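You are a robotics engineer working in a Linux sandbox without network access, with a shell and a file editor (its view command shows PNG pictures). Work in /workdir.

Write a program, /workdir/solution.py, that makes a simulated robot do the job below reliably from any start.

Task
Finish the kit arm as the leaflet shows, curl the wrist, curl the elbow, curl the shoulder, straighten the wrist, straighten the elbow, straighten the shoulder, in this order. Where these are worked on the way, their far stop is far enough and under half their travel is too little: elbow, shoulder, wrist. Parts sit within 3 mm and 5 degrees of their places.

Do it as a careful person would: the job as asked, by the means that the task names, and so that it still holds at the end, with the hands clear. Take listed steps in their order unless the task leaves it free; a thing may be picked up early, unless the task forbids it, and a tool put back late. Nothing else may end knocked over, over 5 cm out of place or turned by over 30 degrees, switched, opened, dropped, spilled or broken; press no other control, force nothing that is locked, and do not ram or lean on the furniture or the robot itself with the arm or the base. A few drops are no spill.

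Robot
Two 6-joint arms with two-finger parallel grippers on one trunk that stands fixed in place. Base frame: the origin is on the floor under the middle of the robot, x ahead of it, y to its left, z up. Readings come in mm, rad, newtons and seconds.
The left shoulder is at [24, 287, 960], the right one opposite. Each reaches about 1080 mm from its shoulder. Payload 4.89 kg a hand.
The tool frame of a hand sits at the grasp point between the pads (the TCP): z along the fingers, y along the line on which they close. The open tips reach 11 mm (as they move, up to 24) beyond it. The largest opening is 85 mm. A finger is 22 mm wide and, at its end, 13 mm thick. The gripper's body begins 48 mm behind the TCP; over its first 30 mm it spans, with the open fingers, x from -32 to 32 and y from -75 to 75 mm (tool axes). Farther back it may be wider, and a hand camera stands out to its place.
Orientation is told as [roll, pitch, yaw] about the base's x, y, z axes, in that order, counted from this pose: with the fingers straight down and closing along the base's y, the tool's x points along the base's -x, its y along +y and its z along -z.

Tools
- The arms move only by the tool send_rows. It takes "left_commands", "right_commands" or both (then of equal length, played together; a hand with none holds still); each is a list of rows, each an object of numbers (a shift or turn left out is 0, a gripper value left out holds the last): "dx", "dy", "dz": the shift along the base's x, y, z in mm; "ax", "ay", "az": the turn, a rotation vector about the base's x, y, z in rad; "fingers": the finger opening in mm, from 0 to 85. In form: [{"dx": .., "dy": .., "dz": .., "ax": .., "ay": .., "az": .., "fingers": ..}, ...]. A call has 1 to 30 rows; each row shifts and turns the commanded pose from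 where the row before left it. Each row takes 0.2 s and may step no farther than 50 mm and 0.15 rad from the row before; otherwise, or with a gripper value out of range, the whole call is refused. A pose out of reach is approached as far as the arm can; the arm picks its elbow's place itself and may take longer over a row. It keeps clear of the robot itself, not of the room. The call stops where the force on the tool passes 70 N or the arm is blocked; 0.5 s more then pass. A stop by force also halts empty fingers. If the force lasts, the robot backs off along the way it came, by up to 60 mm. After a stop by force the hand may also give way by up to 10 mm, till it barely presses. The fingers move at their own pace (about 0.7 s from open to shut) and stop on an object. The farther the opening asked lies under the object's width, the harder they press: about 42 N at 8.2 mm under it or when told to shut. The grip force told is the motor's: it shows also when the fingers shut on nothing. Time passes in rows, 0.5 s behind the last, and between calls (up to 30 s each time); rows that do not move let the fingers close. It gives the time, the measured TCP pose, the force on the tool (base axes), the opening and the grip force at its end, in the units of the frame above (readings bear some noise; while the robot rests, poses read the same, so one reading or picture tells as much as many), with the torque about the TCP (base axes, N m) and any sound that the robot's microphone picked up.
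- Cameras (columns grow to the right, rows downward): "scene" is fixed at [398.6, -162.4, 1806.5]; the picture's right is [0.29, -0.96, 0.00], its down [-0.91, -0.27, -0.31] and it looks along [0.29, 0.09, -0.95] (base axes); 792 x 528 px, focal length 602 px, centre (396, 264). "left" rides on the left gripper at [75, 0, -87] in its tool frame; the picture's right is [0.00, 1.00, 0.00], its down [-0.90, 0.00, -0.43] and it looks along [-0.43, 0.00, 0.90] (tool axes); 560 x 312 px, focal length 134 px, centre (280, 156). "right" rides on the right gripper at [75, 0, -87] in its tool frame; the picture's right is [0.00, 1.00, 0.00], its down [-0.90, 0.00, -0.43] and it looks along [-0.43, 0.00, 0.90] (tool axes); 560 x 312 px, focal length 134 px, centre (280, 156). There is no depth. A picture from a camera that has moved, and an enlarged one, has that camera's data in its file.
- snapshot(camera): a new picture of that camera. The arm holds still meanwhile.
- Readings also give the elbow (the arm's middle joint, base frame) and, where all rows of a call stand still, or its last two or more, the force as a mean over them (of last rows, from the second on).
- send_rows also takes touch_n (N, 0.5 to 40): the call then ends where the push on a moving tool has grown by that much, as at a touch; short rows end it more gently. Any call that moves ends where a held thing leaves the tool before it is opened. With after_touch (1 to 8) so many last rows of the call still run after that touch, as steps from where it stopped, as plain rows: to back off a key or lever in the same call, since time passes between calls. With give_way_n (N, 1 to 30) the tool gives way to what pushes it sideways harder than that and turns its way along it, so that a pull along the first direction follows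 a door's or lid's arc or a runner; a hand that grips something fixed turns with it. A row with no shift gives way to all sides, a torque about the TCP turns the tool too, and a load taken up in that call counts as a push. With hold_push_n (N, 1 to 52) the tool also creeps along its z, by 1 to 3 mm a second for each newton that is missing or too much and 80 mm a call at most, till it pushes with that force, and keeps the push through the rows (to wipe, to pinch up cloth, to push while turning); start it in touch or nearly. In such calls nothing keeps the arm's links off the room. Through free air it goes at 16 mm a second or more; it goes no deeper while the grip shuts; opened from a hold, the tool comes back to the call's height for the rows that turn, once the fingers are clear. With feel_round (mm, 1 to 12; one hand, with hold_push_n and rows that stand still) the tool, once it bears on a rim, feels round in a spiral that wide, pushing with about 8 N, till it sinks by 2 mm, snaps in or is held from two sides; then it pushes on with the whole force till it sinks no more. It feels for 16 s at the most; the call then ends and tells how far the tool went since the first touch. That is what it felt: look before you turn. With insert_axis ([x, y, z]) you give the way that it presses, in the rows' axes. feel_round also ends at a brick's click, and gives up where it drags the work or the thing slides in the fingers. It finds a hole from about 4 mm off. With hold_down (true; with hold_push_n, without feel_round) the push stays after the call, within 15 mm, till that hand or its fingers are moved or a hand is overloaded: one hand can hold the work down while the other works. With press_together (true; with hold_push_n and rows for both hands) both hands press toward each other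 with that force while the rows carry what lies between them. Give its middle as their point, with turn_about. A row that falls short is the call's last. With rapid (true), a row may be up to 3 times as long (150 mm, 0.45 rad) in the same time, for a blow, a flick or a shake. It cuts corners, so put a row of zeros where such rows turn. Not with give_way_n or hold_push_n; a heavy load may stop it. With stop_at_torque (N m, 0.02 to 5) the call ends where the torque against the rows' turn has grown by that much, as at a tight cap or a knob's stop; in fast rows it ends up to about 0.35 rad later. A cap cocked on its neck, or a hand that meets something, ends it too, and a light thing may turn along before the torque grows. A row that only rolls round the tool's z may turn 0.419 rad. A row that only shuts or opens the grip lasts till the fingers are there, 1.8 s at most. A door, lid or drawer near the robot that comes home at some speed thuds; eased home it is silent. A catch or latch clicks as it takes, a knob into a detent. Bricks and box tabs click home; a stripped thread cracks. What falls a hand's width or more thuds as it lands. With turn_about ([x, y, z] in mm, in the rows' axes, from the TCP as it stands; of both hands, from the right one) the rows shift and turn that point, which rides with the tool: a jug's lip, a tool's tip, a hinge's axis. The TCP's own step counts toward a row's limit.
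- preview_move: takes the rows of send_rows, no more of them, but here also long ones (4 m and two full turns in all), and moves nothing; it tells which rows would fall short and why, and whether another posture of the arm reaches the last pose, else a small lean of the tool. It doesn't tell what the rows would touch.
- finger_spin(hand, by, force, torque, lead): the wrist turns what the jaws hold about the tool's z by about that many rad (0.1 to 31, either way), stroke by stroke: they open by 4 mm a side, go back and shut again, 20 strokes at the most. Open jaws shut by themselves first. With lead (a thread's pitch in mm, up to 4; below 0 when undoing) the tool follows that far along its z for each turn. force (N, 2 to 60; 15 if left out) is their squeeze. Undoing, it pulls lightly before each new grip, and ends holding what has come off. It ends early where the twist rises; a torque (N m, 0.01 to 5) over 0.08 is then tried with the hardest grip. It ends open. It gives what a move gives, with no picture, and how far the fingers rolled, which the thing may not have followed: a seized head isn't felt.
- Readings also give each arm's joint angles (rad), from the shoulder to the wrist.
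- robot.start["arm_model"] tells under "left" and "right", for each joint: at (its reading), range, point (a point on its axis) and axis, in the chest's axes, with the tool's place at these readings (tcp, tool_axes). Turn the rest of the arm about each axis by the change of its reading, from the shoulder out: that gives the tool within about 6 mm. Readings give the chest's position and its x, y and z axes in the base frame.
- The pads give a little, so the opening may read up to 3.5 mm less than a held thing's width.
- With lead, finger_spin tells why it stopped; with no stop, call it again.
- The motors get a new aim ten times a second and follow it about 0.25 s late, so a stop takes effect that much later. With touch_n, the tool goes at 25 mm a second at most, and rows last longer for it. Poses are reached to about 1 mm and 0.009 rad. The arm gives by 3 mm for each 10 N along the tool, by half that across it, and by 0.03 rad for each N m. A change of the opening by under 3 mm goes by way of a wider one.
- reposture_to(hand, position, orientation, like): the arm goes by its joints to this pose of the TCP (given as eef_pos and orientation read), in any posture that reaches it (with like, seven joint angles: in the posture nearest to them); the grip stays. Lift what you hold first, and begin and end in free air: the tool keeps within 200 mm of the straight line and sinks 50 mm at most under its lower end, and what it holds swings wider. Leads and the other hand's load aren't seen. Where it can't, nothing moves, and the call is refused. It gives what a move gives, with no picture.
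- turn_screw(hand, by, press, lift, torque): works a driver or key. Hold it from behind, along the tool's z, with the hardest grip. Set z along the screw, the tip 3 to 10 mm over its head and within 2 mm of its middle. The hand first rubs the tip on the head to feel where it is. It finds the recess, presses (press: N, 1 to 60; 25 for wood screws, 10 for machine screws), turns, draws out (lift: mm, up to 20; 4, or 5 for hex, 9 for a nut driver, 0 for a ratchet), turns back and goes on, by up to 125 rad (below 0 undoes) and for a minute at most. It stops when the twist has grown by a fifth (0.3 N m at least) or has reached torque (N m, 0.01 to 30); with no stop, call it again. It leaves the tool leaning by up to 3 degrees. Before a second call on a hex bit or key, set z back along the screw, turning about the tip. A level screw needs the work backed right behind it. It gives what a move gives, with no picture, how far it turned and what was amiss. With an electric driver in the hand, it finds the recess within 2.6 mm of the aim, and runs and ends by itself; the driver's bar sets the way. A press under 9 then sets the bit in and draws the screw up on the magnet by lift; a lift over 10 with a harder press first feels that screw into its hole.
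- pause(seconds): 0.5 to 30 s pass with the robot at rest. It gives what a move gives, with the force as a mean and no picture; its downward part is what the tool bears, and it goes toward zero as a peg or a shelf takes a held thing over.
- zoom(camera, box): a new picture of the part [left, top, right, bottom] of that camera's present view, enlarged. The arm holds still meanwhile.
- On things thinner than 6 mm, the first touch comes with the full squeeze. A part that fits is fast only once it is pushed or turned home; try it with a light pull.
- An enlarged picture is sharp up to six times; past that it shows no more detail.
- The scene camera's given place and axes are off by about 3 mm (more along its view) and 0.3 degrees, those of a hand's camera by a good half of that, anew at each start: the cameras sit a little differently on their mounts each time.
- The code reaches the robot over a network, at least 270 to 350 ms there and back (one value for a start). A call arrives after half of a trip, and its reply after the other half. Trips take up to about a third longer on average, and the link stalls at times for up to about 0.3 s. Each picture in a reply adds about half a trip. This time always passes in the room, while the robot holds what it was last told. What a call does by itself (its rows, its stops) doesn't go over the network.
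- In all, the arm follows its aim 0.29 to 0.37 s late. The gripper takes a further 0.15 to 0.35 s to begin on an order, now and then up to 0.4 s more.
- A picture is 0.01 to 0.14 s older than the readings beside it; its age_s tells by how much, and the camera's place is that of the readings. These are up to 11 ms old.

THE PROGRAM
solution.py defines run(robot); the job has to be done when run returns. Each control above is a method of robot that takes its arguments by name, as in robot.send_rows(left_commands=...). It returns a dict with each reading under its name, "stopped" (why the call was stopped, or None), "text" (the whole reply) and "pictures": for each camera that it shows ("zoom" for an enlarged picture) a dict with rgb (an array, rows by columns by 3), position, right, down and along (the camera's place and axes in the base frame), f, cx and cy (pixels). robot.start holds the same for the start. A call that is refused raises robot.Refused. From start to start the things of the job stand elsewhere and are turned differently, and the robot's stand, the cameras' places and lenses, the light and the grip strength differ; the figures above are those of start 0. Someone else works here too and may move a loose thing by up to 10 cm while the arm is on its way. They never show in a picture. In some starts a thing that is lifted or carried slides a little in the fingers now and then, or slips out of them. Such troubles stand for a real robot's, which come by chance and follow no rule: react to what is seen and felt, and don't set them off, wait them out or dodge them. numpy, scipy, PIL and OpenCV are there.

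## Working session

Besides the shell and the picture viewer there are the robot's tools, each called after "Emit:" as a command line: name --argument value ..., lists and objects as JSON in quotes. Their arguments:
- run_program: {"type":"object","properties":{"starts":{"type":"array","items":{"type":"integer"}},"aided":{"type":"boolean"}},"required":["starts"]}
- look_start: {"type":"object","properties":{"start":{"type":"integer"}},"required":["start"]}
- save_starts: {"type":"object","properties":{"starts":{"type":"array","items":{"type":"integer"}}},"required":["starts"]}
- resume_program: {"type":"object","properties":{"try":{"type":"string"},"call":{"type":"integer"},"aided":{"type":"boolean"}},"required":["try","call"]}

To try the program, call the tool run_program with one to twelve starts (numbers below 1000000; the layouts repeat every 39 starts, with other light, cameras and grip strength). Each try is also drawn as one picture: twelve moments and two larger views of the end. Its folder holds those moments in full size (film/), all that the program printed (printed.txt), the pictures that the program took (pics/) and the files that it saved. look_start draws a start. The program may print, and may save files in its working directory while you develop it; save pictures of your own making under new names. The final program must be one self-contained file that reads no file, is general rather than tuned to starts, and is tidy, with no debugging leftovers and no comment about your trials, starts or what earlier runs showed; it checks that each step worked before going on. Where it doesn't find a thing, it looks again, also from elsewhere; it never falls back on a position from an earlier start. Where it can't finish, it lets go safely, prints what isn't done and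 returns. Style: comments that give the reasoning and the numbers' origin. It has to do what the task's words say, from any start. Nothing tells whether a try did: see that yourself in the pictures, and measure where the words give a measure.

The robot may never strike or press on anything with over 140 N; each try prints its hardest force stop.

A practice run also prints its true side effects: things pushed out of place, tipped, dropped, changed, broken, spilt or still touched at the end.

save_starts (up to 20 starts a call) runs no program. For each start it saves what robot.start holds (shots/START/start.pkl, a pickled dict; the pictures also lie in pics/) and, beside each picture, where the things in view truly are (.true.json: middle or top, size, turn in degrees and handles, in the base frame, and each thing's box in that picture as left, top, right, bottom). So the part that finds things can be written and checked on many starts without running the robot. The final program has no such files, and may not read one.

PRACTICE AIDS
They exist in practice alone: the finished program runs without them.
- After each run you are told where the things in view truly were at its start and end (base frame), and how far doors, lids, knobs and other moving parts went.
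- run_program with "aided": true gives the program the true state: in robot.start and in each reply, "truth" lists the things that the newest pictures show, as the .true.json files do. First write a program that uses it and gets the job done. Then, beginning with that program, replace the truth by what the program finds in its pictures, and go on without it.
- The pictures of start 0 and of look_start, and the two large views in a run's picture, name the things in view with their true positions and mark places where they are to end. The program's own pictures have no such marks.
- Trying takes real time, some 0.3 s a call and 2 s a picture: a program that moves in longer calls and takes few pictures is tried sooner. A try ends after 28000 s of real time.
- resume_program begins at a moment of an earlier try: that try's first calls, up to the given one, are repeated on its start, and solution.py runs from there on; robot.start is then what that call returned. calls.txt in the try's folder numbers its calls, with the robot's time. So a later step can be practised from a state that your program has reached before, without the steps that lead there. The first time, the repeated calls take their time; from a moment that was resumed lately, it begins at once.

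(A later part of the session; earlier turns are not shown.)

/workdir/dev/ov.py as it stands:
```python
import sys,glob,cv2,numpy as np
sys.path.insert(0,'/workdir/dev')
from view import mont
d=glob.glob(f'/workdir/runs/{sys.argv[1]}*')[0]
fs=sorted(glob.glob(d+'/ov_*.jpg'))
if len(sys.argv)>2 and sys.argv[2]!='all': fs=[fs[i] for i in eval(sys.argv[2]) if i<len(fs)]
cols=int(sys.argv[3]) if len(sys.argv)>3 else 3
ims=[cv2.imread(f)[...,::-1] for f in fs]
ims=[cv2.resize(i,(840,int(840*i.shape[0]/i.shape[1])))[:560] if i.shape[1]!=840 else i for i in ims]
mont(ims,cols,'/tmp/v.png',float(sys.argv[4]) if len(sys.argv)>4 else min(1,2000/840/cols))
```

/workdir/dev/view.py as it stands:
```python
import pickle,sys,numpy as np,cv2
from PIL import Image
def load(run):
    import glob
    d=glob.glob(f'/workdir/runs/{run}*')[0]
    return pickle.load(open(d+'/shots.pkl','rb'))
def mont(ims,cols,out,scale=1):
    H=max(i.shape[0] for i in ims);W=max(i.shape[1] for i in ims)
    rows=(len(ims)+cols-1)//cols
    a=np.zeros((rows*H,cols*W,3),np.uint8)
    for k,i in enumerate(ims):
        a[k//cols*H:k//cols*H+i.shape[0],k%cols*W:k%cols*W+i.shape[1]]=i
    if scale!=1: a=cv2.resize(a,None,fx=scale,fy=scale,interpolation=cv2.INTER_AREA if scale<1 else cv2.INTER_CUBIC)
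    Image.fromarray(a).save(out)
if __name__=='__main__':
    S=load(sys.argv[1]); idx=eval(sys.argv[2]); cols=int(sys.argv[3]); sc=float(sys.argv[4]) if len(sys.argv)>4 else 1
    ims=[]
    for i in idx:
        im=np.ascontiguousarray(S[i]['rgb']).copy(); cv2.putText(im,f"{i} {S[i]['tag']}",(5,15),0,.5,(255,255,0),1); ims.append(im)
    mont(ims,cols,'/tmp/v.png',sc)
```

```bash
cd /workdir; cat src/b_shapes.py src/c2_scan.py
```

```text
# ---------------------------------------------------------------- shapes

def rect(x, y, length, width, z):
    return [(x + a * length / 2, y + b * width / 2, z) for a, b in ((-1, -1), (1, -1), (1, 1), (-1, 1))]


def block(x, y, length, width, low, high):
    return rect(x, y, length, width, low) + rect(x, y, length, width, high)


def circle(radius, corners):
    return [(radius * math.cos(a), radius * math.sin(a)) for a in np.arange(corners) * 2 * math.pi / corners]


def drum(x, y, radius, low, high, corners=20):
    return [(x + a, y + b, z) for a, b in circle(radius, corners) for z in (low, high)]


def walls(x, y, length, width, thick, low, high):
    return [solid for s in (-1, 1) for solid in (
        block(x + s * (length - thick) / 2, y, thick, width, low, high),
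        block(x, y + s * (width - thick) / 2, length, thick, low, high))]


def cheeks(inner, outer, *ends):
    """The two side plates of a link; each end is a disc (height, radius) about the x axis."""
    return [[(s * x, a, z + b) for z, radius in ends for a, b in circle(radius, 20) for x in (inner, outer)]
            for s in (-1, 1)]


def pillow(length, width, height, radius):
    """A block with all its edges rounded."""
    ball = np.array([v for v in itertools.product((0, .42, 1), repeat=3) if max(v) == 1])
    core = np.array([length, width, height]) / 2 - radius
    corner = core + radius * ball / norm(ball, axis=1)[:, None]
    return np.vstack([corner * signs for signs in itertools.product((-1, 1), repeat=3)]) + [0, 0, height / 2]


class Shape:
    """Convex solids and flat marks on them, with points sampled along all their edges."""

    def __init__(self, solids, marks=(), spacing=1.):
        self.solids = [np.array(solid, float) for solid in solids]
        self.marks = [np.array(mark, float) for mark in marks]
        self.planes = []
        edges = []
        for corners in self.solids:
            hull = ConvexHull(corners)
            self.planes.append(np.unique(hull.equations.round(5), axis=0))
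            for face, k in itertools.product(range(len(hull.simplices)), range(3)):
                other = hull.neighbors[face, k]
                sides = hull.equations[[face, other], :3]
                if face < other and sides[0] @ sides[1] < .9999:
                    edges.append((*corners[np.delete(hull.simplices[face], k)], sides))
        for corners in self.marks:                   # listed anticlockwise, seen from outside
            out = np.cross(corners[1] - corners[0], corners[2] - corners[1])
            edges += [(a, b, np.array([out, out]) / norm(out)) for a, b in zip(corners, np.roll(corners, -1, 0))]
        samples = []
        for a, b, sides in edges:
            length = norm(b - a)
            count = max(1, round(length / spacing))
            samples += [(a + (b - a) * (k + .5) / count, (b - a) / length, sides, length / count / spacing)
                        for k in range(count)]
        self.points, self.tangents, self.sides, self.weights = map(np.array, zip(*samples))
        # An edge that bends by under 35 degrees belongs to a round face and shows only as an outline.
        bend = (self.sides[:, 0] * self.sides[:, 1]).sum(1)
        self.sharp = (bend < math.cos(35 * DEG)) | (bend > .99995)
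        # The box around the shape reaches down to the origin: pins too thin to draw stand there.
        corners = np.vstack(self.solids)
        self.low, self.high = corners.min(0).clip(None, [np.inf, np.inf, 0]), corners.max(0)
        self.middle, self.size = (self.low + self.high) / 2, self.high - self.low
        self.bounds = np.array([(solid.min(0), solid.max(0)) for solid in self.solids])
        self.box = np.array(list(itertools.product(*np.linspace(self.low, self.high, 4).T)))

    def hides(self, eye, points):
        """Which of the points lie behind a solid, seen from the eye (all in the shape's frame)."""
        hidden = np.zeros(len(points), bool)
        for planes in self.planes:
            out = points @ planes[:, :3].T + planes[:, 3] + .15       # a point on a face is outside
            rate = (eye - points) @ planes[:, :3].T + 1e-9
            cross = -out / rate
            hidden |= np.where(rate < 0, cross, 0).max(1) < np.where(rate > 0, cross, 1).min(1).clip(None, 1)
        return hidden

    def distance(self, points, radii):
        """How far each ball is from the shape (below 0: in it); beyond 25 mm, from the box around it."""
        def from_box(low, high, points):
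            out = np.maximum(np.maximum(low - points, points - high), 0)
            return np.sqrt(np.einsum("...i,...i", out, out))

        gaps = from_box(self.low, self.high, points) - radii
        close = gaps < 25
        if close.any():
            points, radii = points[close], radii[close]
            each = from_box(self.bounds[:, None, 0], self.bounds[:, None, 1], points) - radii
            for k in np.flatnonzero(each.min(1) < 25):
                beyond = (self.planes[k][:, :3] @ points.T + self.planes[k][:, 3:]).max(0)
                each[k] = np.where(beyond < 0, beyond - radii, np.maximum(each[k], beyond - radii))
            gaps[close] = each.min(0)
        return gaps

    def edges_seen(self, eye):
        """Which samples show as an edge from the eye (in the shape's frame)."""
        sight = eye - self.points
        facing = (self.sides * sight[:, None]).sum(2) / norm(sight, axis=1)[:, None]
        seen = np.where(self.sharp, facing.max(1) > .1, facing.prod(1) < 0)
        seen[seen] = ~self.hides(eye, self.points[seen])
        return seen


class Thing:
    """A shape at a pose, told in the frame of its parent: another thing, a hand, or the base (None)."""

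    def __init__(self, shape, pose, parent=None, screened=True):
        self.shape, self.pose, self.parent = shape, pose, parent
        self.known = True
        self.screened = screened                     # whether the fingers may hide it
        self.doubt = 0.                              # mm of room that the fingers leave it beyond the usual

    def world(self, view=None):
        return self.pose if self.parent is None else self.parent.world(view) @ self.pose

    def attach(self, parent):
        self.pose, self.parent = inv(parent.world()) @ self.world(), parent

    def corners(self):
        return carry(self.world(), self.shape.box)

    def root(self):
        return self.parent.root() if self.parent else self

    def rides_on(self, other):
        return self is other or isinstance(self.parent, Thing) and self.parent.rides_on(other)


# The kit's sizes were measured in close pictures taken from many sides.
# Kit frame: origin on the table under the arm, x along the joints' axes and away from the
# table's front edge, y toward the end of the plate that carries the tray.
PLATE = Shape(
    [block(0, 45, 159.7, 229.8, 0, 6.5), block(-35, 105, 53.6, 71.7, 6.5, 9.6)]      # plate, white board
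    + [block(-35 + s * 18, 105, 4.5, 43.5, 9.6, 18.1) for s in (-1, 1)]               # its two sockets
    + walls(40, 105, 44.1, 75.1, 3, 6.5, 15.1)                                        # battery tray
    + [drum(0, 0, 50, 6.5, 10.2, 48), drum(0, 0, 42.9, 10.2, 55.4, 48), block(0, 0, 33, 19, 55.4, 95)],
    [rect(-35, 139, 24, 4, 9.7)], spacing=1.5)                                        # yellow mark
# Each link has its origin on its own pivot and stands upright along z.
UPPER_ARM = Shape(cheeks(18.5, 22, (0, 17), (59, 12))
                  + [block(0, 0, 37, 25, 27, 56), block(0, 0, 23.4, 17.3, 56, 94)], spacing=1.5)
FOREARM = Shape(cheeks(13, 16, (0, 11), (44, 9))
                + [block(0, 0, 26, 16, 20, 53), block(0, 0, 14, 11.5, 53, 76.5)], spacing=1.5)
CUP = Shape(cheeks(8.4, 11, (0, 6.9), (8, 6.9)) + [block(0, 0, 22.3, 29.7, 12.6, 17.5)]
            + walls(0, 0, 19.1, 29.8, 3, 17.5, 26.9), spacing=.7)
# Each loose part has its origin under its middle, x along its length and z up as it is mounted.
BATTERY = Shape([pillow(68, 37, 19, 5.3)], [rect(s * 20, 0, 6.1, 27.15, 19.2) for s in (-1, 1)])
BOARD = Shape([block(0, 0, 59.7, 45.8, 8.5, 10.1)]
              + [solid for s in (-1, 1) for solid in (
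                  block(6, s * 6.35, 31.8, 4.6, 10.1, 18.7),                          # sockets
                  drum(-20.1, s * 11, 3.9, 10.1, 18),                                 # capacitors
                  block(0, s * 18, 40.6, 2.5, 6, 8.5))],                              # pin strips
              [rect(-27.9, 0, 3.4, 24.1, 10.6)])                                      # yellow strip
RECEIVER = Shape([block(0, 0, 36, 16, 8.5, 10.1), block(0, 0, 17.7, 9.9, 10.1, 15.1)]
                 + [block(s * 14.1, 0, 4, 6, 10.1, 11.1) for s in (-1, 1)], spacing=.7)
SERVO = Shape([pillow(23, 12.25, 26, 1), drum(0, 0, 2.5, 26, 32)],
              [[(s * x, -s * 6.2, z) for x, z, _ in rect(0, 17.6, 16.2, 9.2, 0)] for s in (-1, 1)], spacing=.7)
CLAW = Shape([block(0, 0, 30.2, 19.1, 0, 13.9), block(0, 0, 34.3, 19.2, 13.9, 23)]
             + [solid for s in (-1, 1) for solid in (
                 rect(s * 11.6, 0, 8.9, 11.8, 23) + rect(s * 9.1, 0, 4.2, 8.2, 52),
                 block(s * 6.9, 0, 1, 7, 40.3, 51.6))], spacing=.7)

# What the hands keep off, in the kit frame and with some 10 mm to spare: the table, the wall behind
# it, the leaflet that leans back in front of that wall, and the tall work at the next place.
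FURNITURE = Shape([block(55, 450, 570, 1520, -700, 0), block(520, 0, 400, 3000, -700, 1500),
                   rect(215, 0, 220, 520, 0) + rect(255, 0, 140, 520, 275), block(55, 800, 570, 760, 0, 330)],
                  spacing=500)
NEIGHBOURS = Shape([block(55, 345, 570, 150, 0, 42)], spacing=500)                    # its small parts
# The robot's trunk and the feet of its arms, in the base frame and with 30 mm to spare.
TRUNK = Shape([block(-50, 0, 500, 1100, 0, 880)] + [drum(60, y, 100, 880, 1040, 12) for y in (-420, 420)], spacing=500)


# ---------------------------------------------------------------- searching in pictures

def likeness(rgb, colour):
    """How much each pixel looks like the colour (0 to 1). Glare pales a colour but keeps its hue."""
    rgb, colour = np.asarray(rgb, np.float32), np.array(colour, np.float32)
    grey = rgb.mean(-1)
    tint, wanted = (rgb - grey[..., None]) / (grey[..., None] + 20), colour - colour.mean()
    strength = norm(tint, axis=-1)
    if norm(wanted) > 1:
        hue = tint @ wanted / norm(wanted) / (strength + 1e-6)
        return ((hue - .75) / .2).clip(0, 1) * (strength / .3).clip(0, 1)
    shade = (grey - 75) / 40 if colour[0] > 128 else (115 - grey) / 40
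    return shade.clip(0, 1) * (2 - strength / .2).clip(0, 1)


def coloured(thing, colour, view, others):
    """How much the picture shows the colour on the thing's first solid, its body (0 to 1)."""
    grid = np.array(list(itertools.product((-1, -.75, -.45, -.15, .15, .45, .75, 1), repeat=3)))
    low, high = thing.shape.bounds[0]
    points = carry(thing.world(), (low + high + grid[(abs(grid) == 1).sum(1) == 1] * (high - low)) / 2)
    for other in [thing, *others]:
        back = inv(other.world())
        points = points[~other.shape.hides(carry(back, view.eye()[:3, 3]), carry(back, points))]
    pixels = view.project(points)[0]
    columns, rows = pixels[view.holds(pixels)].astype(int).T
    return likeness(view.rgb[rows, columns], colour).sum() / (len(rows) + 3)


def flat_map(views, frame, cells, cell, colour, known):
    """Lays views from one eye flat on the frame's x-y plane.

    Returns 9 layers: how clearly an edge runs in each of 8 directions (below 0: it runs across),
    and the likeness to the colour. Edges that the known things account for are left out.
    """
    grid = np.stack(np.meshgrid(np.arange(cells[0]), np.arange(cells[1]), [0], indexing="ij"), -1)[:, :, 0]
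    points = carry(frame, grid * cell)
    layers = np.zeros((9, *cells), np.float32)
    for view in views:
        pixels, depth = view.project(points)
        inside = view.holds(pixels, 5)
        if not inside.any():
            continue
        blur = .35 * cell * view.focal / np.median(depth[inside])
        flat = cv2.remap(cv2.GaussianBlur(view.smooth, (0, 0), blur), (pixels - .5).astype(np.float32), None,
                         cv2.INTER_LINEAR, borderMode=cv2.BORDER_REPLICATE)
        dx, dy = (cv2.Sobel(flat, -1, *order) / 8 for order in ((0, 1), (1, 0)))
        # Doubled angles make an edge count the same whichever side is the brighter one.
        run = -((dx + 1j * dy) ** 2).sum(2) / ((dx * dx + dy * dy).sum(2) + 2.5 ** 2)
        layers[:8, inside] = (run[inside] * np.exp(-1j * np.arange(8) * math.pi / 4)[:, None]).real
        layers[8, inside] = likeness(255 * (flat[inside] / 255) ** 1.25, colour)
    eye = carry(inv(frame), views[0].eye()[:3, 3])
    explained = np.zeros(cells, np.uint8)
    for thing in known:
        spots = np.rint(outline(thing.shape, inv(frame) @ thing.world(), eye)[0] / cell).astype(int)
        explained[tuple(spots[((spots >= 0) & (spots < cells)).all(1)].T)] = 1
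    layers[:8] *= 1 - cv2.dilate(explained, np.ones((5, 5), np.uint8))
    return layers


def outline(shape, pose, eye):
    """Where the shape's edges fall on the plane z = 0, seen from the eye, and their layers in a flat map."""
    seen = shape.edges_seen(carry(inv(pose), eye))
    rays = carry(pose, [shape.points[seen], shape.points[seen] + .01 * shape.tangents[seen]]) - eye
    spots, beside = eye[:2] - eye[2] * rays[..., :2] / np.minimum(rays[..., 2:], -1)
    return spots, np.rint(np.arctan2(*(beside - spots).T[::-1]) * 8 / math.pi).astype(int) % 8


def scan(views, frame, area, shape, rests, colour, known=(), cell=1.):
    """Slides the shape over the area ((x from, to), (y from, to)) of the frame's x-y plane.

    It is tried in each of the rests at every turn. Returns the 8 best matches as (score, pose).
    """
    radius = norm(shape.size) / 2
    level = min(shape.size[2] / 2, 26)
    rim = math.ceil(2 * radius / cell)
    low, span = np.array(area)[:, 0], np.diff(area)[:, 0]
    corner = frame @ shift(*(low - rim * cell), level)
    inner = np.ceil(span / cell).astype(int)
    layers = flat_map(views, corner, tuple(inner + 2 * rim), cell, colour, known)
    eye = carry(inv(corner), views[0].eye()[:3, 3])
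    # One template serves as far as the changing line of sight shifts its top by 2 cells;
    # turns are so close that its far corner is off by as much.
    tiles = np.ceil(inner / (4 * eye[2] / level)).astype(int)
    tile = -(-inner // tiles)
    layers = np.pad(layers, ((0, 0), (0, tiles[0]), (0, tiles[1])))
    windows = np.lib.stride_tricks.sliding_window_view(layers, tile, (1, 2))
    turns = np.linspace(0, 2 * math.pi, max(24, round(math.pi * radius / 2 / cell / 2) * 2), endpoint=False)
    matches = []
    for first in itertools.product(*(rim + np.arange(n) * size for n, size in zip(tiles, tile))):
        centre = np.array(first) + tile // 2
        for rest, angle in itertools.product(rests, turns):
            pose = shift(*centre * cell, -level) @ turn(z=angle) @ rest
            spots, runs = outline(shape, pose, eye)
            some = slice(None, None, len(spots) // 120 + 1)
            spots, runs = spots[some] / cell - centre, runs[some]
            middle, count = spots.mean(0), len(spots)
            rings = [middle + scale * (spots[::4] - middle) for scale in (.7, 1.6)]
            rows, columns = (np.rint(np.vstack([spots, *rings])).astype(int).clip(-rim, rim - 1) + first).T
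            inside, outside = np.split(windows[8, rows[count:], columns[count:]], 2)
            edges = windows[runs, rows[:count], columns[:count]]
            # Print and borders offer many long lines that run one way, so the weaker of the
            # template's two directions counts most.
            lengthwise = (runs - np.bincount(runs).argmax() + 1) % 8 < 3
            weaker = np.min([edges[way].mean(0) for way in (lengthwise, ~lengthwise) if way.any()], 0)
            score = .7 * weaker + .3 * edges.mean(0) + .3 * (inside - .3 * outside).mean(0)
            best = np.unravel_index(score.argmax(), score.shape)
            matches.append((score[best], corner @ moved(pose, [*(best - tile // 2) * cell, 0])))
    distinct = []
    for score, pose in sorted(matches, key=lambda match: -match[0]):
        if len(distinct) < 8 and not any(near(pose, other, 10 * cell, .5) for _, other in distinct):
            distinct.append((score, pose))
    return distinct


def changes(old, new, height):
    """The points at that height where two pictures of the fixed camera differ, the largest patch first."""
    gain = np.median((old.smooth + 1) / (new.smooth + 1), (0, 1))
    differs = abs(cv2.GaussianBlur(old.smooth - gain * new.smooth, (0, 0), 1.2)).max(2) > 10     # grain stays under 5
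    patches = cv2.morphologyEx(differs.astype(np.uint8), cv2.MORPH_CLOSE, np.ones((5, 5), np.uint8))
    _, _, sizes, middles = cv2.connectedComponentsWithStats(patches)
    order = [k + 1 for k in np.argsort(-sizes[1:, cv2.CC_STAT_AREA]) if sizes[k + 1, cv2.CC_STAT_AREA] > 25]
    eye = new.eye()
    rays = np.c_[(middles[order] - new.centre) / new.focal, np.ones(len(order))] @ eye[:3, :3].T
    return eye[:3, 3] + rays * (height - eye[2, 3]) / rays[:, 2:]
```

```bash
cd /workdir; cat src/c_vision.py src/e_hand.py; cat src/t_dev.py
```

```text
# ---------------------------------------------------------------- measuring in pictures

class Camera(Thing):
    """The fixed camera, or one that rides on a hand. Fitting corrects its pose."""

    def __init__(self, robot, name, hand=None):
        self.robot, self.name, self.lens = robot, name, robot.start["pictures"][name]
        place = shift(*self.lens["position"])
        axes = np.array([self.lens[axis] for axis in ("right", "down", "along")])
        place[:3, :3] = Rotation.from_matrix(axes.T).as_matrix()
        # The places told with later pictures are not used: they lie up to 2 mm beside the hand's readings.
        super().__init__(None, inv(hand.pose) @ place if hand else place, hand)

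    def look(self, points, margin=0.):
        """An enlarged picture that holds the points, with margin mm around them."""
        local = carry(inv(self.world()), points)
        depth = local[:, 2:].clip(20)
        size, focal = np.array(self.lens["rgb"].shape[1::-1], float), self.lens["f"]
        low, high = ([self.lens["cx"], self.lens["cy"]] + pick(focal * (local[:, :2] + pad) / depth, 0)
                     for pick, pad in ((np.min, -margin), (np.max, margin)))
        half = size / 2 * ((high - low) / size).max().clip(1 / 6, 1)     # sharp up to six times
        middle = ((low + high) / 2).clip(half, size - half)
        box = [*map(float, middle - half), *map(float, middle + half)]
        return View(self.robot.call("zoom", camera=self.name, box=box)["pictures"]["zoom"], self)


class View:
    """A picture, with its camera and with where that camera's hand was when it was taken."""

    def __init__(self, picture, camera):
        self.rgb, self.camera, hand = picture["rgb"], camera, camera.parent
        self.focal, self.centre = picture["f"], np.array([picture["cx"], picture["cy"]])
        self.tool = hand.pose if hand else None
        self.screens = [Thing(hand_screen(hand.gap), hand.pose)] if hand else []
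        # The power lifts the edges of dark parts; the blur takes the grain off.
        self.smooth = cv2.GaussianBlur(255 * (self.rgb.astype(np.float32) / 255) ** .8, (0, 0), .7)

    def eye(self):
        return self.camera.world(self)

    def loosened(self):
        """The same picture with a camera of its own, which a fit may move without moving the real one."""
        view = copy.copy(self)
        view.camera = Thing(None, self.eye())
        return view

    def project(self, points):
        """Pixels and depths of points of the base frame."""
        local = carry(inv(self.eye()), points)
        depth = np.maximum(local[..., 2], 1.)
        return self.centre + self.focal * local[..., :2] / depth[..., None], depth

    def holds(self, pixels, border=4):
        return ((pixels > border) & (pixels < np.array(self.rgb.shape[1::-1]) - border)).all(-1)

    def off_centre(self, point):
        return abs(self.project(point)[0] / self.rgb.shape[1::-1] - .5).max()

    def edge_near(self, pixels, normals, reach):
        """Offset along each normal to the best edge within reach (pixels), and that edge's contrast."""
        steps = np.arange(-math.ceil(reach) - 2, math.ceil(reach) + 2.1, .5)
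        profile = 0
        for aside in (-1.5, 0, 1.5):
            at = pixels[:, None] + steps[:, None] * normals[:, None] + aside * normals[:, None, ::-1] * [-1, 1]
            profile = profile + cv2.remap(self.smooth, (at - .5).astype(np.float32), None, cv2.INTER_CUBIC,
                                          borderMode=cv2.BORDER_REPLICATE) / 3
        slope = norm(profile[:, 2:] - profile[:, :-2], axis=2)
        before, here, after, steps = slope[:, :-2], slope[:, 1:-1], slope[:, 2:], steps[2:-2]
        merit = here * ((here > before) & (here >= after)) * np.exp(-.85 * (steps / reach) ** 2)
        best = np.arange(len(pixels)), merit.argmax(1)
        bulge = np.minimum(before[best] - 2 * here[best] + after[best], -1e-6)
        offset = steps[best[1]] + np.clip(.25 * (before[best] - after[best]) / bulge, -.25, .25)
        return offset, np.where(merit[best] > 0, here[best], 0)


class Edges:
    """The edges of one thing that a view should show, each paired with the nearest edge in the picture."""

    def __init__(self, thing, view, others, reach):
        self.thing, self.view = thing, view
        shape, pose, eye = thing.shape, thing.world(view), view.eye()
        points = carry(pose, shape.points)
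        pixels, depth = view.project(points)
        seen = view.holds(pixels) & (depth > 20) & shape.edges_seen(carry(inv(pose), eye[:3, 3]))
        for other in others + (view.screens if thing.screened else []):
            if other is not thing and seen.any():
                back = inv(other.world(view))
                seen[seen] = ~other.shape.hides(carry(back, eye[:3, 3]), carry(back, points[seen]))
        self.count = int(seen.sum())
        if not self.count:
            return
        self.points, pixels, depth = points[seen], pixels[seen], depth[seen]
        along = view.project(self.points + .01 * shape.tangents[seen] @ pose[:3, :3].T)[0] - pixels
        self.normals = along[:, ::-1] * [1, -1] / (norm(along, axis=1)[:, None] + 1e-12)
        self.scale = view.focal / np.median(depth)                    # pixels per mm
        self.reach = max(1.5, reach * self.scale)
        self.offsets, contrast = view.edge_near(pixels, self.normals, self.reach)
        self.lengths = shape.weights[seen]
        self.trust = contrast ** 2 / (contrast ** 2 + 12 ** 2)        # grain reaches about 5 grey levels
        slant = ((pixels - view.centre) * self.normals).sum(1, keepdims=True)
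        self.slopes = np.hstack([self.normals * view.focal, -slant]) @ eye[:3, :3].T / depth[:, None]

    def rates(self, free):
        """Pixels that each edge moves along its normal, per shift and turn of a thing about its own axes."""
        sign = int(self.thing.rides_on(free)) - int(self.view.camera is free)
        pose = free.world(self.view)
        spin = np.cross(self.points - pose[:3, 3], self.slopes)
        return sign * np.hstack([self.slopes @ pose[:3, :3], spin @ pose[:3, :3]])


def find_edges(things, views, others, reach):
    found = [Edges(thing, view, [*things, *others], reach) for view in views for thing in things]
    return [edges for edges in found if edges.count]


def borne(found, within, faint_too=False):
    """The length of the edges that the pictures bear out within so many mm (or a pixel)."""
    return sum((e.lengths * (e.trust > .2 if faint_too else e.trust) * (abs(e.offsets) < max(1, within * e.scale))).sum()
               for e in found)


def support(found, within):
    return borne(found, within) / (sum(e.lengths.sum() for e in found) + 10)


def evidence(thing, views, others):
    """How many more edges are borne out with the thing than without it, as a share of its own.

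    Its edges may well coincide with those of what it covers, so its own support alone can mislead.
    """
    both, without = (find_edges(things, views, [], .4) for things in ([thing, *others], others))
    return (borne(both, .3) - borne(without, .3)) / (sum(e.lengths.sum() for e in both if e.thing is thing) + 10)


def choose(thing, poses, views, things, others=(), costs=0.):
    """Puts the thing at that one of the poses where the edges of all things are best borne out."""
    def merit(pose):
        thing.pose = pose
        found = find_edges(things, views, others, 2.)
        return support(found, .7) + support(found, 1.5)

    thing.pose = poses[np.argmax(np.array([merit(pose) for pose in poses]) - costs)]


def fit(things, views, free, others=(), reach=2.):
    """Moves the free things until the edges of all things lie on those in the pictures.

    free tells for a thing or camera how far it may be off, along (mm) and about (degrees) its own
    axes; 0 holds it. The others only hide edges. reach (mm) is how far edges are looked for at first.
    Returns the support of the first thing: 0.5 to 0.85 where it is there, under 0.4 where it is not.
    """
    stiffness = 1 / (np.concatenate([np.multiply(s, [1, 1, 1, DEG, DEG, DEG]) for s in free.values()]) + 1e-6) ** 2
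    gone = np.zeros(len(stiffness))
    for reach in [reach * .7 ** k for k in range(12) if reach * .7 ** k > .4] + [.4, .4]:
        found = find_edges(things, views, others, reach)
        if not found:
            break
        rates = np.vstack([np.hstack([edges.rates(thing) for thing in free]) for edges in found])
        offsets = np.concatenate([edges.offsets for edges in found])
        weights = np.concatenate([edges.trust * edges.lengths for edges in found])
        slack = np.concatenate([np.full(edges.count, max(.5, edges.reach / 4)) for edges in found])
        step = np.zeros_like(gone)
        for _ in range(6):
            # Cauchy weights let edges that belong to something else fall out. Neighbouring
            # samples err together, so ten of them count as one.
            weighted = rates.T * (weights / (slack ** 2 + (offsets - rates @ step) ** 2) / 10)
            step = np.linalg.solve(weighted @ rates + np.diag(stiffness), weighted @ offsets - stiffness * gone)
        gone += step
        for thing, (x, y, z, *spin) in zip(free, step.reshape(-1, 6)):
            thing.pose = thing.pose @ shift(x, y, z) @ turn(*spin)
    return support([edges for edges in found if edges.thing is things[0]], .3)


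def fit_loose(shape, pose, views, spreads, others, cameras=()):
    """Fits a loose shape, with spreads about level axes through its middle. Returns its support and the thing."""
    pivot = Thing(None, shift(*carry(pose, shape.middle)))
    thing = Thing(shape, inv(pivot.pose) @ pose, pivot)
    # From one posture of the arm to the next, its readings err by about 1 mm.
    return fit([thing], views, {pivot: spreads, **dict.fromkeys(cameras, (.7, .7, 0, 0, 0, 0))}, others, 3), thing



class Robot:
    """The robot's controls, and a count of the catches that hold: one more for a snap, one less for a pop."""

    def __init__(self, controls):
        self.controls, self.start, self.catches = controls, controls.start, 0

    def call(self, control, **arguments):
        try:
            reply = getattr(self.controls, control)(**arguments)
        except self.controls.Refused as refusal:
            raise Trouble(f"{control} was refused: {refusal}") from refusal
        heard = " ".join(re.findall("heard:.*", reply["text"]))
        self.catches += heard.count("snap") - heard.count("pop")
        return reply


class Hand:
    """One arm: what it last read, what it was last told, and what it holds."""

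    def __init__(self, robot, name):
        self.robot, self.name, self.side = robot, name, 1 if name == "left" else -1
        self.read(robot.start)
        self.aim = self.pose            # rows add up on the commanded pose, not on the measured one
        self.camera = Camera(robot, name, self)
        self.kit_pose = None            # as this hand measures it; the two hands differ by up to 3 mm
        self.load, self.opening = None, 85.          # the part it holds, and the gap that lets it go
        self.park = parking_place(self.side, robot.start["pictures"]["scene"])
        self.other_park = parking_place(-self.side, robot.start["pictures"]["scene"])

    def world(self, view=None):
        return view.tool if view else self.pose

    def read(self, reply):
        self.pose = np.eye(4)
        self.pose[:3, :3] = Rotation.from_euler("xyz", reply[self.name + "_orientation"]).as_matrix()
        self.pose = moved(self.pose @ FINGERS_DOWN, reply[self.name + "_eef_pos"])
        self.gap = min(max(reply[self.name + "_finger_gap"], 0.), 85.)
        self.force = np.array(reply[self.name + "_wrist_force"])

    def send(self, poses, fingers=None, **options):
        """One row to each of the poses. Returns why the robot stopped early, or None."""
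        for first in range(0, len(poses), 30):
            stretch = [self.aim, *poses[first:first + 30]]
            rows = [dict(zip(("dx", "dy", "dz", "ax", "ay", "az"), map(float, np.concatenate(step_between(a, b)))))
                    for a, b in zip(stretch, stretch[1:])]
            if fingers is not None:
                rows[0]["fingers"] = float(fingers)
            reply = self.robot.call("send_rows", **{self.name + "_commands": rows}, **options)
            self.read(reply)
            self.aim = stretch[-1]
            if reply["stopped"]:
                self.aim = self.pose
                return reply["stopped"]
        return None

    def follow(self, poses, **options):
        """Like send, for a move that should meet nothing."""
        stopped = self.send(poses, **options)
        self.aim = self.pose            # long moves end a little off, and that would add up
        if stopped:
            raise Trouble(f"the {self.name} hand was stopped: {stopped}")
        if not near(self.pose, poses[-1], 12, .08):
            raise Trouble(f"the {self.name} hand fell short of its aim")

    def go(self, goal, stride=20., **options):
        self.follow(line(self.aim, goal, stride), **options)

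    def set_fingers(self, gap):
        self.send([self.aim] * 3, fingers=min(gap, 85))

    def holds(self):
        """Whether anything is left between the fingers once they have had time to shut."""
        self.set_fingers(0)
        return self.gap > 4

    def settle(self, goal):
        """The arm comes to rest up to 3 mm and 0.01 rad from its aim; this aims off by as much.

        Each move brings a new error of some 0.5 mm, so it is no use to ask for less.
        """
        for _ in range(5):
            way, spin = step_between(self.pose, goal)
            if abs(way).max() < .6 and norm(spin) < .008:
                break
            aim = turn(*spin * (norm(spin) > .004)) @ self.aim
            aim[:3, 3] = self.aim[:3, 3] + .7 * way
            self.go(aim)


# ======== development wrapper (not part of the final program)
import pickle, time, sys, traceback, io
LOG=[None]; TRUTH={}; CLOCK=[0,0]; NOV=[0]; JOB=[None]; LAST={}
NAMES={'battery':'green battery pack','servo board':'black servo board','receiver':'red receiver stick','claw servo':'purple claw servo','claw':'white claw'}
def log(*a):
    if LOG[0] is None: LOG[0]=open('log.txt','w')
    print(f'[{CLOCK[1]} {CLOCK[0]:.0f}s]',*a,file=LOG[0],flush=True)
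def fmt(T): return ' '.join(f'{v:.1f}' for v in T[:3,3])+' | '+' '.join(f'{v:.1f}' for v in Rotation.from_matrix(T[:3,:3]).as_rotvec(degrees=True))
def versus(p):
    t=TRUTH.get(NAMES.get(getattr(p,'name','')))
    if not t: return ''
    W=p.world(); m=carry(W,p.shape.middle); y=math.degrees(math.atan2(W[1,0],W[0,0]))
    return f"err {np.round(m-t['centre'],1)} yaw {((y-t['yaw']+90)%180-90):.1f} tilt {math.degrees(math.acos(np.clip(W[2,2],-1,1))):.0f}/{t.get('tilt')}"
def overlay(view,things,tag):
    im=(255*(view.rgb/255.)**.7).astype(np.uint8); k=840/im.shape[1]; im=cv2.resize(im,None,fx=k,fy=k,interpolation=cv2.INTER_CUBIC)
    for t in things:
        e=Edges(t,view,list(things),.4)
        if not e.count: continue
        for q,o,w in zip(view.project(e.points)[0],e.offsets,e.trust):
            x,y=(q*k).astype(int); im[y:y+2,x:x+2]=(0,255,0) if abs(o)<max(1,.3*e.scale) and w>.2 else (255,0,0) if w>.2 else (0,0,255)
    cv2.putText(im,f'{NOV[0]} {tag}',(5,20),0,.6,(255,255,0),2)
    cv2.imwrite(f'ov_{NOV[0]:03d}.jpg',im[...,::-1]); NOV[0]+=1
class Spy:
    def __init__(s,r): s.r=r; s.start=r.start; s.Refused=r.Refused
    def __getattr__(s,n):
        def call(**k):
            r=getattr(s.r,n)(**k); CLOCK[1]+=1; CLOCK[0]=r.get('t',CLOCK[0])
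            for t in r.get('truth',[]): TRUTH[t['name']]=t
            if n=='send_rows':
                h='left' if 'left_commands' in k else 'right'; rows=k[h+'_commands']
                extra=[l for l in r['text'].split('\n') if not l.startswith(('t:','left_','right_','chest','left joints','right joints','truth'))]
                log('    .',h[0],len(rows),{a:b for a,b in k.items() if 'commands' not in a} or '',rows[0].get('fingers',''),r[h+'_eef_pos'],'F',r[h+'_wrist_force'],'T',r[h+'_ft_torque'],'gap',r[h+'_finger_gap'],r[h+'_grip_force'],r['stopped'] or '',' '.join(extra)[:200])
            return r
        return call
SHAPES={k:v for k,v in list(globals().items()) if isinstance(v,Shape)}
class Pk(pickle.Pickler):
    def persistent_id(s,o):
        if isinstance(o,Shape):
            for k,v in SHAPES.items():
                if v is o: return k
        if isinstance(o,type) and globals().get(o.__name__) is o and o.__module__==Thing.__module__: return o.__name__
        if isinstance(o,(Spy,Robot)): return 'robot'
        if isinstance(o,list) and len(o)>500: return 'list'
        if isinstance(o,dict) and 'cx' in o: return 'lens'
        if isinstance(o,np.ndarray) and o.dtype==np.float32 and o.ndim==3: return 'smooth'
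def snap(tag,*objs):
    try:
        with open(f'snap_{CLOCK[1]:03d}_{tag}.pkl','wb') as f: Pk(f).dump(objs)
    except Exception as e: log('snap failed',repr(e)[:100])
_look=Camera.look
def look(s,*a):
    v=_look(s,*a); LAST['views']=LAST.get('views',[])+[v]; return v
Camera.look=look
_fit=fit
def fit(things,views,free,others=(),reach=2.):
    r=_fit(things,views,free,others,reach); LAST['share']=r; LAST['things']=things; return r
_ev=evidence
def evidence(*a):
    LAST['ev']=_ev(*a); return LAST['ev']
_col=coloured
def coloured(*a):
    LAST['col']=_col(*a); return LAST['col']
_search=Job.search
def search(s,part,views,area,rests,*a,**k):
    t=time.time(); r=_search(s,part,views,area,rests,*a,**k)
    if k.get('keep')!=2: log('  search',part.name,f'{time.time()-t:.1f}s',[(round(float(m),2),*carry(s.kit.pose@p,part.shape.middle).round().astype(int).tolist(),round(float(p[2,2]),1)) for m,p in r[:4]],'true',TRUTH.get(NAMES[part.name],{}).get('centre'))
    return r
Job.search=search
def wrap(name,after,draw=False):
    f=getattr(Job,name)
    def g(s,*a,**k):
        LAST['views']=[]; t=time.process_time(); mine=LAST['views']; r=err=None; n0=NOV[0]; before=[(x,x.pose,x.parent) for x in [s.kit,s.hand.camera,*s.links,*s.parts]]
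        try:
            r=f(s,*a,**k); return r
        except Exception as e:
            err=e; raise
        finally:
            try:
                if draw and LAST['views']:
                    things=s.seen()+[p for p in [s.hand.load,*a] if isinstance(p,Part) and p not in s.seen()]
                    things=list(dict.fromkeys(things+[t for t in LAST.get('things',[]) if not t.screened]))
                    for v in LAST['views'][-6:]: overlay(v,things,name+' '+' '.join(getattr(x,'name','') for x in a if hasattr(x,'name')))
                    snap(name,LAST['views'],things,s.kit,s.hand,before,s.parts,s.links,a,dict(TRUTH),getattr(s,'backdrop',None) if name in('locate','changed_areas') else None)
                    LAST['views']=[]
                log(name,*[x.name for x in a if hasattr(x,'name')],'->',f'FAIL {err!r}' if err else '',after(s,r,*a) if not(err and not draw) else '',f'share {LAST.get("share",0):.2f} ov{n0}-{NOV[0]-1}' if draw else '',f'cpu {time.process_time()-t:.0f}')
            except Exception: log(traceback.format_exc())
    setattr(Job,name,g)
def kit_text(s,*a):
    t=TRUTH.get('shoulder'); return f"kit {fmt(s.kit.pose)} true {t and t['pivot']} cam {np.round(s.hand.camera.pose[:3,3],1)}"
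def plan_text(s,r,part):
    g=r[0]; tl=[round(math.degrees(math.acos(np.clip(-(T@g.pose)[2,2],-1,1)))) for T in (part.world(),r[1])]
    hold=(inv(g.pose)@shift(z=part.grip_height))[:3,3]
    return f"{g.hand.name} w{g.width:.0f}/{g.opening:.0f} t{tl} h{tip_reach(g.width)-hold[2]:.1f}/{hold[0]:.0f}{' REGRIP' if r[2] is None else ''}"
def angles(s,*a): return 'angles '+' '.join(f"{l.angle/DEG:.1f}/{TRUTH.get(l.name,{}).get('now')}" for l in s.links)
wrap('find_kit',kit_text,True); wrap('survey',kit_text,True)
wrap('take_stock',lambda s,r:'; '.join(f'{p.name} {p.known} {versus(p)}' for p in s.parts),True)
wrap('changed_areas',lambda s,r:str([carry(s.kit.pose,[*np.mean(a,1),0])[:2].round().tolist() for _,a in r]),True)
wrap('inspect',lambda s,r,p,*a:f'{r} {versus(p)} col {LAST.pop("col",0):.2f}',True); wrap('locate',lambda s,r,p:versus(p),True)
wrap('confirm',lambda s,r,p:f'{r} {versus(p)}',True); wrap('plan',plan_text)
wrap('push_home',lambda s,r,p:f'catches {s.robot.catches}'); wrap('check_parts',lambda s,r:str(r))
wrap('pick_up',lambda s,r,p,g:LAST.update(held=p.pose) or f'gap {s.hand.gap}')
wrap('measure_load',lambda s,r,*a:f"moved {fmt(inv(LAST['held'])@s.hand.load.pose)} {versus(s.hand.load)} {angles(s)} kit {fmt(s.kit.pose)}",True)
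wrap('lower_in',lambda s,r,p,seat:f'{r} at {fmt(inv(seat)@p.world())} catches {s.robot.catches}')
wrap('check_seat',lambda s,r,p,c:f'{r} at {fmt(inv(min(p.seats,key=lambda q:norm(q-p.pose)))@p.pose)} {versus(p)} ev {LAST.get("ev",0):.2f}',True)
wrap('measure_arm',angles,True); wrap('swing',angles); wrap('free_hand',lambda *a:''); wrap('set_down',lambda *a:'')
_pb=plan_bend
def plan_bend(hands,link,goal,things):
    r=_pb(hands,link,goal,things)
    if r: log(f"  bend plan {link.name} {r[0].hand.name} w{r[0].width:.0f} to {r[1]/DEG:.0f} z={np.round(r[0].pose[:3,2],2)}")
    return r
_print=print
def print(*a,**k):
    if 'file' not in k: log('PRINT',*a)
    _print(*a,**k)
import random
DROPS=[0.]; RND=random.Random()
_send=Hand.send
def send(s,poses,fingers=None,**o):
    names=[f.name for f in traceback.extract_stack()]
    if s.load and fingers is None and 'travel' in names and 'free_hand' not in names and len(poses)>3 and getattr(s.load,'drops',0)<1 and RND.random()<DROPS[0]:
        s.load.drops=getattr(s.load,'drops',0)+1
        k=RND.randrange(1,min(len(poses),26)); log('TEST DROP',s.load.name,k,len(poses),poses[k][:3,3].round())
        st=[s.aim,*poses[:k+3]]
        rows=[dict(zip(("dx","dy","dz","ax","ay","az"),map(float,np.concatenate(step_between(a,b))))) for a,b in zip(st,st[1:])]
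        rows[k]['fingers']=float(min(85,s.gap+8))
        s.read(s.robot.call('send_rows',**{s.name+'_commands':rows})); s.aim=st[-1]
        _send(s,[s.aim]*3,0); return 'test drop'
    return _send(s,poses,fingers,**o)
Hand.send=send
_run=run
def run(robot):
    for t in robot.start.get('truth',[]): TRUTH[t['name']]=t
    t=time.time(); RND.seed(repr(robot.start['left_wrist_force'])+repr(robot.start['left_eef_pos'])+str(globals().get('SEED')))
    try: _run(Spy(robot))
    except Exception: log(traceback.format_exc()); raise
    finally: log(f'real {time.time()-t:.0f} cpu {time.process_time():.0f}')
```

```bash
cd /workdir; cat dev/lg.sh; dev/lg.sh 020_start40 | grep -v 'search\|free_hand\|locate\|changed_areas' | cut -c1-200 | sed -n 1,110p
```

```text
#!/bin/bash
# lg.sh RUNGLOB [all]
for d in /workdir/runs/$1*; do echo "== $d"; if [ -n "$2" ]; then cut -c1-260 $d/log.txt; else grep -v '^\[[0-9 s]*\]     \.' $d/log.txt | cut -c1-300; fi; done
== /workdir/runs/020_start40
[5 6s] find_kit ->  kit 574.4 -76.6 742.9 | -0.0 -0.0 -45.1 true [571.0, -76.0, 827.0] cam [ 75.2  -0.4 -87.5] share 0.24 ov0-2 cpu 5
[12 6s] take_stock ->  battery True err [ 2.5 -0.4  1.4] yaw -0.2 tilt 0/0; servo board True err [ 2.6 -0.   1.2] yaw -0.4 tilt 0/0; receiver True err [ 3.1 -1.6 -0.6] yaw 0.3 tilt 0/0; claw servo Tru
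[12 6s] plan battery ->  left w37/49 t[0, 0] h9.0/0  cpu 1
[21 52s] survey ->  kit 571.3 -76.3 741.9 | -0.0 -0.0 -45.1 true [571.0, -76.0, 827.0] cam [ 75.6  -1.4 -85.2] share 0.79 ov9-14 cpu 8
[21 52s] plan battery ->  left w37/49 t[0, 0] h9.0/0  cpu 1
[24 64s] confirm battery ->  True err [-0.1  0.1  0.4] yaw -0.2 tilt 0/0 share 0.05 ov15-15 cpu 1
[28 76s] pick_up battery ->  gap 36.7  cpu 0
[32 87s] measure_load battery ->  moved -0.0 -0.1 -0.3 | -0.3 -0.2 -0.5 err [-0.7 -0.   0. ] yaw -0.9 tilt 1/0 angles 0.0/0.0 0.0/0.0 0.0/0.0 kit 571.0 -76.2 741.9 | -0.0 -0.0 -45.1 share 0.79 ov16-16
[38 96s] lower_in battery ->  True at 0.0 -0.2 0.8 | -0.1 0.0 0.2 catches 0  cpu 0
[41 99s] check_seat battery left ->  True at -0.7 0.1 0.4 | -0.1 0.4 0.6 err [ 0.4 -0.3  1.3] yaw -0.5 tilt 0/0 ev 0.63 share 0.81 ov17-17 cpu 1
[41 99s] plan servo board ->  left w46/58 t[0, 0] h4.0/0  cpu 1
[43 105s] confirm servo board ->  True err [-0.3  0.2  0.1] yaw -0.6 tilt 0/0 share 0.12 ov18-18 cpu 1
[49 119s] pick_up servo board ->  gap 45.8  cpu 0
[49 119s] TEST DROP servo board 4 8 [567.  39. 834.]
[51 124s] PRINT the left hand was stopped: test drop
[73 164s] inspect servo board ->  True err [ 73.  -18.4  16. ] yaw -0.1 tilt 179/0 col 0.27 share 0.31 ov25-26 cpu 22
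[73 164s] plan servo board ->  left w60/72 t[61, 65] h9.0/0 REGRIP  cpu 4
[75 195s] confirm servo board ->  False err [ 73.  -18.4  16. ] yaw -0.1 tilt 179/0 share 0.08 ov27-27 cpu 1
[75 195s] PRINT the servo board is no longer where it was
[77 204s] check_seat servo board left ->  False at -0.7 -0.2 -2.4 | -3.7 0.1 -0.0 err [ 77.7 -21.6  10. ] yaw -0.2 tilt 4/0 ev 0.63 share 0.24 ov28-28 cpu 0
[81 211s] inspect servo board ->  False err [ 77.8 -21.2  10. ] yaw -0.2 tilt 4/0 col 0.19 share 0.10 ov29-30 cpu 20
[101 266s] inspect servo board ->  False err [ 77.8 -21.2  10. ] yaw -0.2 tilt 4/0 col 0.32 share 0.21 ov37-38 cpu 20
[110 303s] inspect servo board ->  True err [-0.5 -0.3  0.5] yaw 0.4 tilt 0/0 col 0.80 share 0.22 ov39-40 cpu 21
[110 303s] plan servo board ->  left w60/72 t[0, 0] h5.0/0  cpu 0
[112 327s] confirm servo board ->  True err [-0.3 -0.5  0.4] yaw 0.4 tilt 0/0 share 0.10 ov41-41 cpu 1
[120 344s] pick_up servo board ->  gap 59.8  cpu 0
[123 348s] measure_load servo board ->  moved 0.1 -0.0 -0.2 | 0.0 -0.1 -0.1 err [ 0.1 -0.2 -0.7] yaw 0.0 tilt 0/0 angles 0.0/0.0 0.0/0.0 0.0/0.0 kit 570.8 -76.5 741.9 | -0.0 -0.0 -45.1 share 0.72 ov42
[133 361s] lower_in servo board ->  True at -0.2 0.5 -0.4 | 0.2 -0.1 0.1 catches 1  cpu 0
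[136 366s] check_seat servo board left ->  True at 0.0 0.0 0.0 | 0.0 0.0 0.0 err [-0.3 -0.9  0.4] yaw -0.0 tilt 0/0 ev 0.61 share 0.73 ov43-43 cpu 0
[136 366s] plan receiver ->  left w16/28 t[10, 10] h4.0/7  cpu 1
[138 372s] confirm receiver ->  True err [ 1.  -0.5 -1.3] yaw 0.3 tilt 0/0 share 0.14 ov44-44 cpu 1
[145 387s] pick_up receiver ->  gap 16.2  cpu 0
[145 387s] TEST DROP receiver 19 20 [615.  16. 835.]
[147 395s] PRINT the left hand was stopped: test drop
[151 401s] check_seat receiver left ->  False at 0.7 -0.2 -0.2 | 0.5 0.2 0.0 err [20.8 29.8 15. ] yaw 1.0 tilt 1/150 ev 0.61 share 0.25 ov45-45 cpu 0
[155 408s] inspect receiver ->  False err [21. 30. 15.] yaw 0.9 tilt 1/150 col 0.50 share 0.23 ov46-47 cpu 11
[175 446s] inspect receiver ->  False err [21. 30. 15.] yaw 0.9 tilt 1/150 col 0.28 share 0.31 ov54-55 cpu 10
[179 466s] inspect receiver ->  False err [21. 30. 15.] yaw 0.9 tilt 1/150 col 0.38 share 0.15 ov56-57 cpu 9
[183 484s] inspect receiver ->  False err [21. 30. 15.] yaw 0.9 tilt 1/150 col 0.39 share 0.20 ov58-59 cpu 10
[192 508s] inspect receiver ->  True err [ 1.7  1.1 -3.3] yaw -0.7 tilt 30/150 col 0.60 share 0.41 ov60-61 cpu 8
[192 508s] plan receiver ->  left w16/28 t[30, 60] h4.0/-7 REGRIP  cpu 1
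[194 519s] confirm receiver ->  True err [ 1.7  1.1 -3.4] yaw -0.0 tilt 30/150 share 0.21 ov62-62 cpu 1
[199 531s] pick_up receiver ->  gap 16.0  cpu 0
[204 543s] set_down receiver ->    cpu 0
[204 543s] plan receiver ->  left w16/28 t[0, 0] h5.0/0  cpu 1
[206 551s] confirm receiver ->  True err [ 0.1  0.  -0.6] yaw -0.3 tilt 0/180 share 0.14 ov63-63 cpu 1
[211 563s] pick_up receiver ->  gap 16.3  cpu 0
[214 568s] measure_load receiver ->  moved 0.3 -0.2 -2.8 | -0.1 0.7 0.0 err [ 0.4 -0.2 -2.8] yaw 0.1 tilt 1/180 angles 0.0/0.0 0.0/0.0 0.0/0.0 kit 571.3 -76.3 741.9 | -0.0 -0.0 -45.1 share 0.45 ov64-6
[225 583s] lower_in receiver ->  True at -0.0 -0.1 -1.7 | 0.1 0.0 0.3 catches 1  cpu 0
[228 587s] check_seat receiver left ->  True at 0.7 -0.9 -0.9 | -2.2 0.1 -0.2 err [-0.8 -0.8 -4.8] yaw -0.3 tilt 2/153 ev 0.39 share 0.44 ov65-65 cpu 0
[230 592s] check_seat receiver left ->  True at -0.2 -0.1 0.5 | 3.4 0.1 0.1 err [ 0.3 -0.4 -3.4] yaw 0.1 tilt 3/153 ev 0.39 share 0.46 ov66-66 cpu 0
[241 608s] check_seat receiver left ->  True at 0.0 -0.1 0.5 | 3.6 0.3 -0.0 err [ 0.1 -0.5 -3.3] yaw -0.1 tilt 4/153 ev 0.41 share 0.49 ov67-67 cpu 0
[241 608s] push_home receiver ->  catches 1  cpu 1
[241 608s] plan receiver ->  left w36/48 t[14, 10] h5.0/6  cpu 0
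[243 612s] confirm receiver ->  False err [ 0.3 -0.3 -3.3] yaw -0.1 tilt 4/153 share 0.17 ov68-68 cpu 1
[243 612s] PRINT the receiver is no longer where it was
[246 618s] check_seat receiver left ->  False at 0.1 -0.6 -0.2 | 0.2 -0.3 -0.4 err [ 0.2 -0.5 -4. ] yaw -0.5 tilt 0/153 ev 0.41 share 0.37 ov69-69 cpu 0
[250 625s] inspect receiver ->  True err [-0.1 -0.4  0.3] yaw 0.2 tilt 131/153 col 0.51 share 0.35 ov70-71 cpu 10
[250 625s] plan receiver ->  left w36/48 t[21, 55] h-3.5/10 REGRIP  cpu 3
[252 640s] confirm receiver ->  True err [-2.1  2.3  0.2] yaw -0.4 tilt 131/153 share 0.18 ov72-72 cpu 0
[252 640s] plan receiver ->  left w36/48 t[31, 45] h4.0/-7 REGRIP  cpu 3
[254 645s] confirm receiver ->  False err [-2.1  2.3  0.2] yaw -0.4 tilt 131/153 share 0.18 ov73-73 cpu 0
[254 645s] PRINT the receiver is no longer where it was
[257 652s] check_seat receiver left ->  False at -0.1 0.6 -0.3 | -0.2 0.3 -0.3 err [ 0.  -0.7 -4.1] yaw -0.4 tilt 0/153 ev 0.41 share 0.38 ov74-74 cpu 0
[261 659s] inspect receiver ->  True err [-0.9  0.5  0.1] yaw 0.5 tilt 157/153 col 0.07 share 0.44 ov75-76 cpu 10
[261 659s] plan receiver ->  left w36/48 t[27, 75] h-2.1/-2 REGRIP  cpu 3
[263 675s] confirm receiver ->  False err [-0.9  0.5  0.1] yaw 0.5 tilt 157/153 share 0.16 ov77-77 cpu 0
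[263 675s] PRINT the receiver is no longer where it was
[266 681s] check_seat receiver left ->  False at -0.1 0.7 -0.2 | 0.2 0.2 -0.2 err [ 0.2 -0.7 -4. ] yaw -0.3 tilt 0/153 ev 0.41 share 0.38 ov78-78 cpu 0
[270 688s] inspect receiver ->  True err [-0.2  0.1 -3.8] yaw 0.5 tilt 0/153 col 0.02 share 0.25 ov79-80 cpu 10
[272 701s] check_seat receiver left ->  True at 0.1 -0.5 -0.7 | 0.2 -0.1 -0.1 err [ 0.4 -0.7 -4.5] yaw -0.2 tilt 0/153 ev 0.32 share 0.43 ov81-81 cpu 0
[283 717s] check_seat receiver left ->  True at 0.1 -0.5 -0.9 | -0.1 -0.2 -0.1 err [ 0.2 -0.5 -4.7] yaw -0.1 tilt 0/153 ev 0.31 share 0.42 ov82-82 cpu 0
[283 717s] push_home receiver ->  catches 1  cpu 1
[283 717s] plan receiver ->  left w36/48 t[30, 30] h7.0/4  cpu 0
[285 720s] confirm receiver ->  False err [ 0.4 -0.4 -4.7] yaw -0.2 tilt 0/153 share 0.22 ov83-83 cpu 1
[285 720s] PRINT the receiver is no longer where it was
[287 724s] check_seat receiver left ->  False at 0.2 -0.6 -0.5 | -0.1 -0.5 -0.2 err [-0.3 -0.5 -4.3] yaw -0.2 tilt 1/153 ev 0.31 share 0.37 ov84-84 cpu 0
[291 731s] inspect receiver ->  True err [-0.8  0.2  2.6] yaw 0.5 tilt 180/153 col 0.05 share 0.30 ov85-86 cpu 9
[291 731s] plan receiver ->  left w36/48 t[60, 65] h9.0/-2 REGRIP  cpu 4
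[293 749s] confirm receiver ->  False err [-0.8  0.2  2.6] yaw 0.5 tilt 180/153 share 0.14 ov87-87 cpu 0
[293 749s] PRINT the receiver is no longer where it was
[293 749s] PRINT stopped: the kit could not be finished
[294 755s] PRINT not done: fit the receiver, fit the claw servo, fit the claw, curl the wrist, curl the elbow, curl the shoulder, straighten the wrist, straighten the elbow, straighten the shoulder
[294 755s] real 1482 cpu 291
```

```bash
cd /workdir; python dev/ov.py 020_start40 "[46,47,60,61,62,63,64,70,71]" 3
```

```text
(no output)
```

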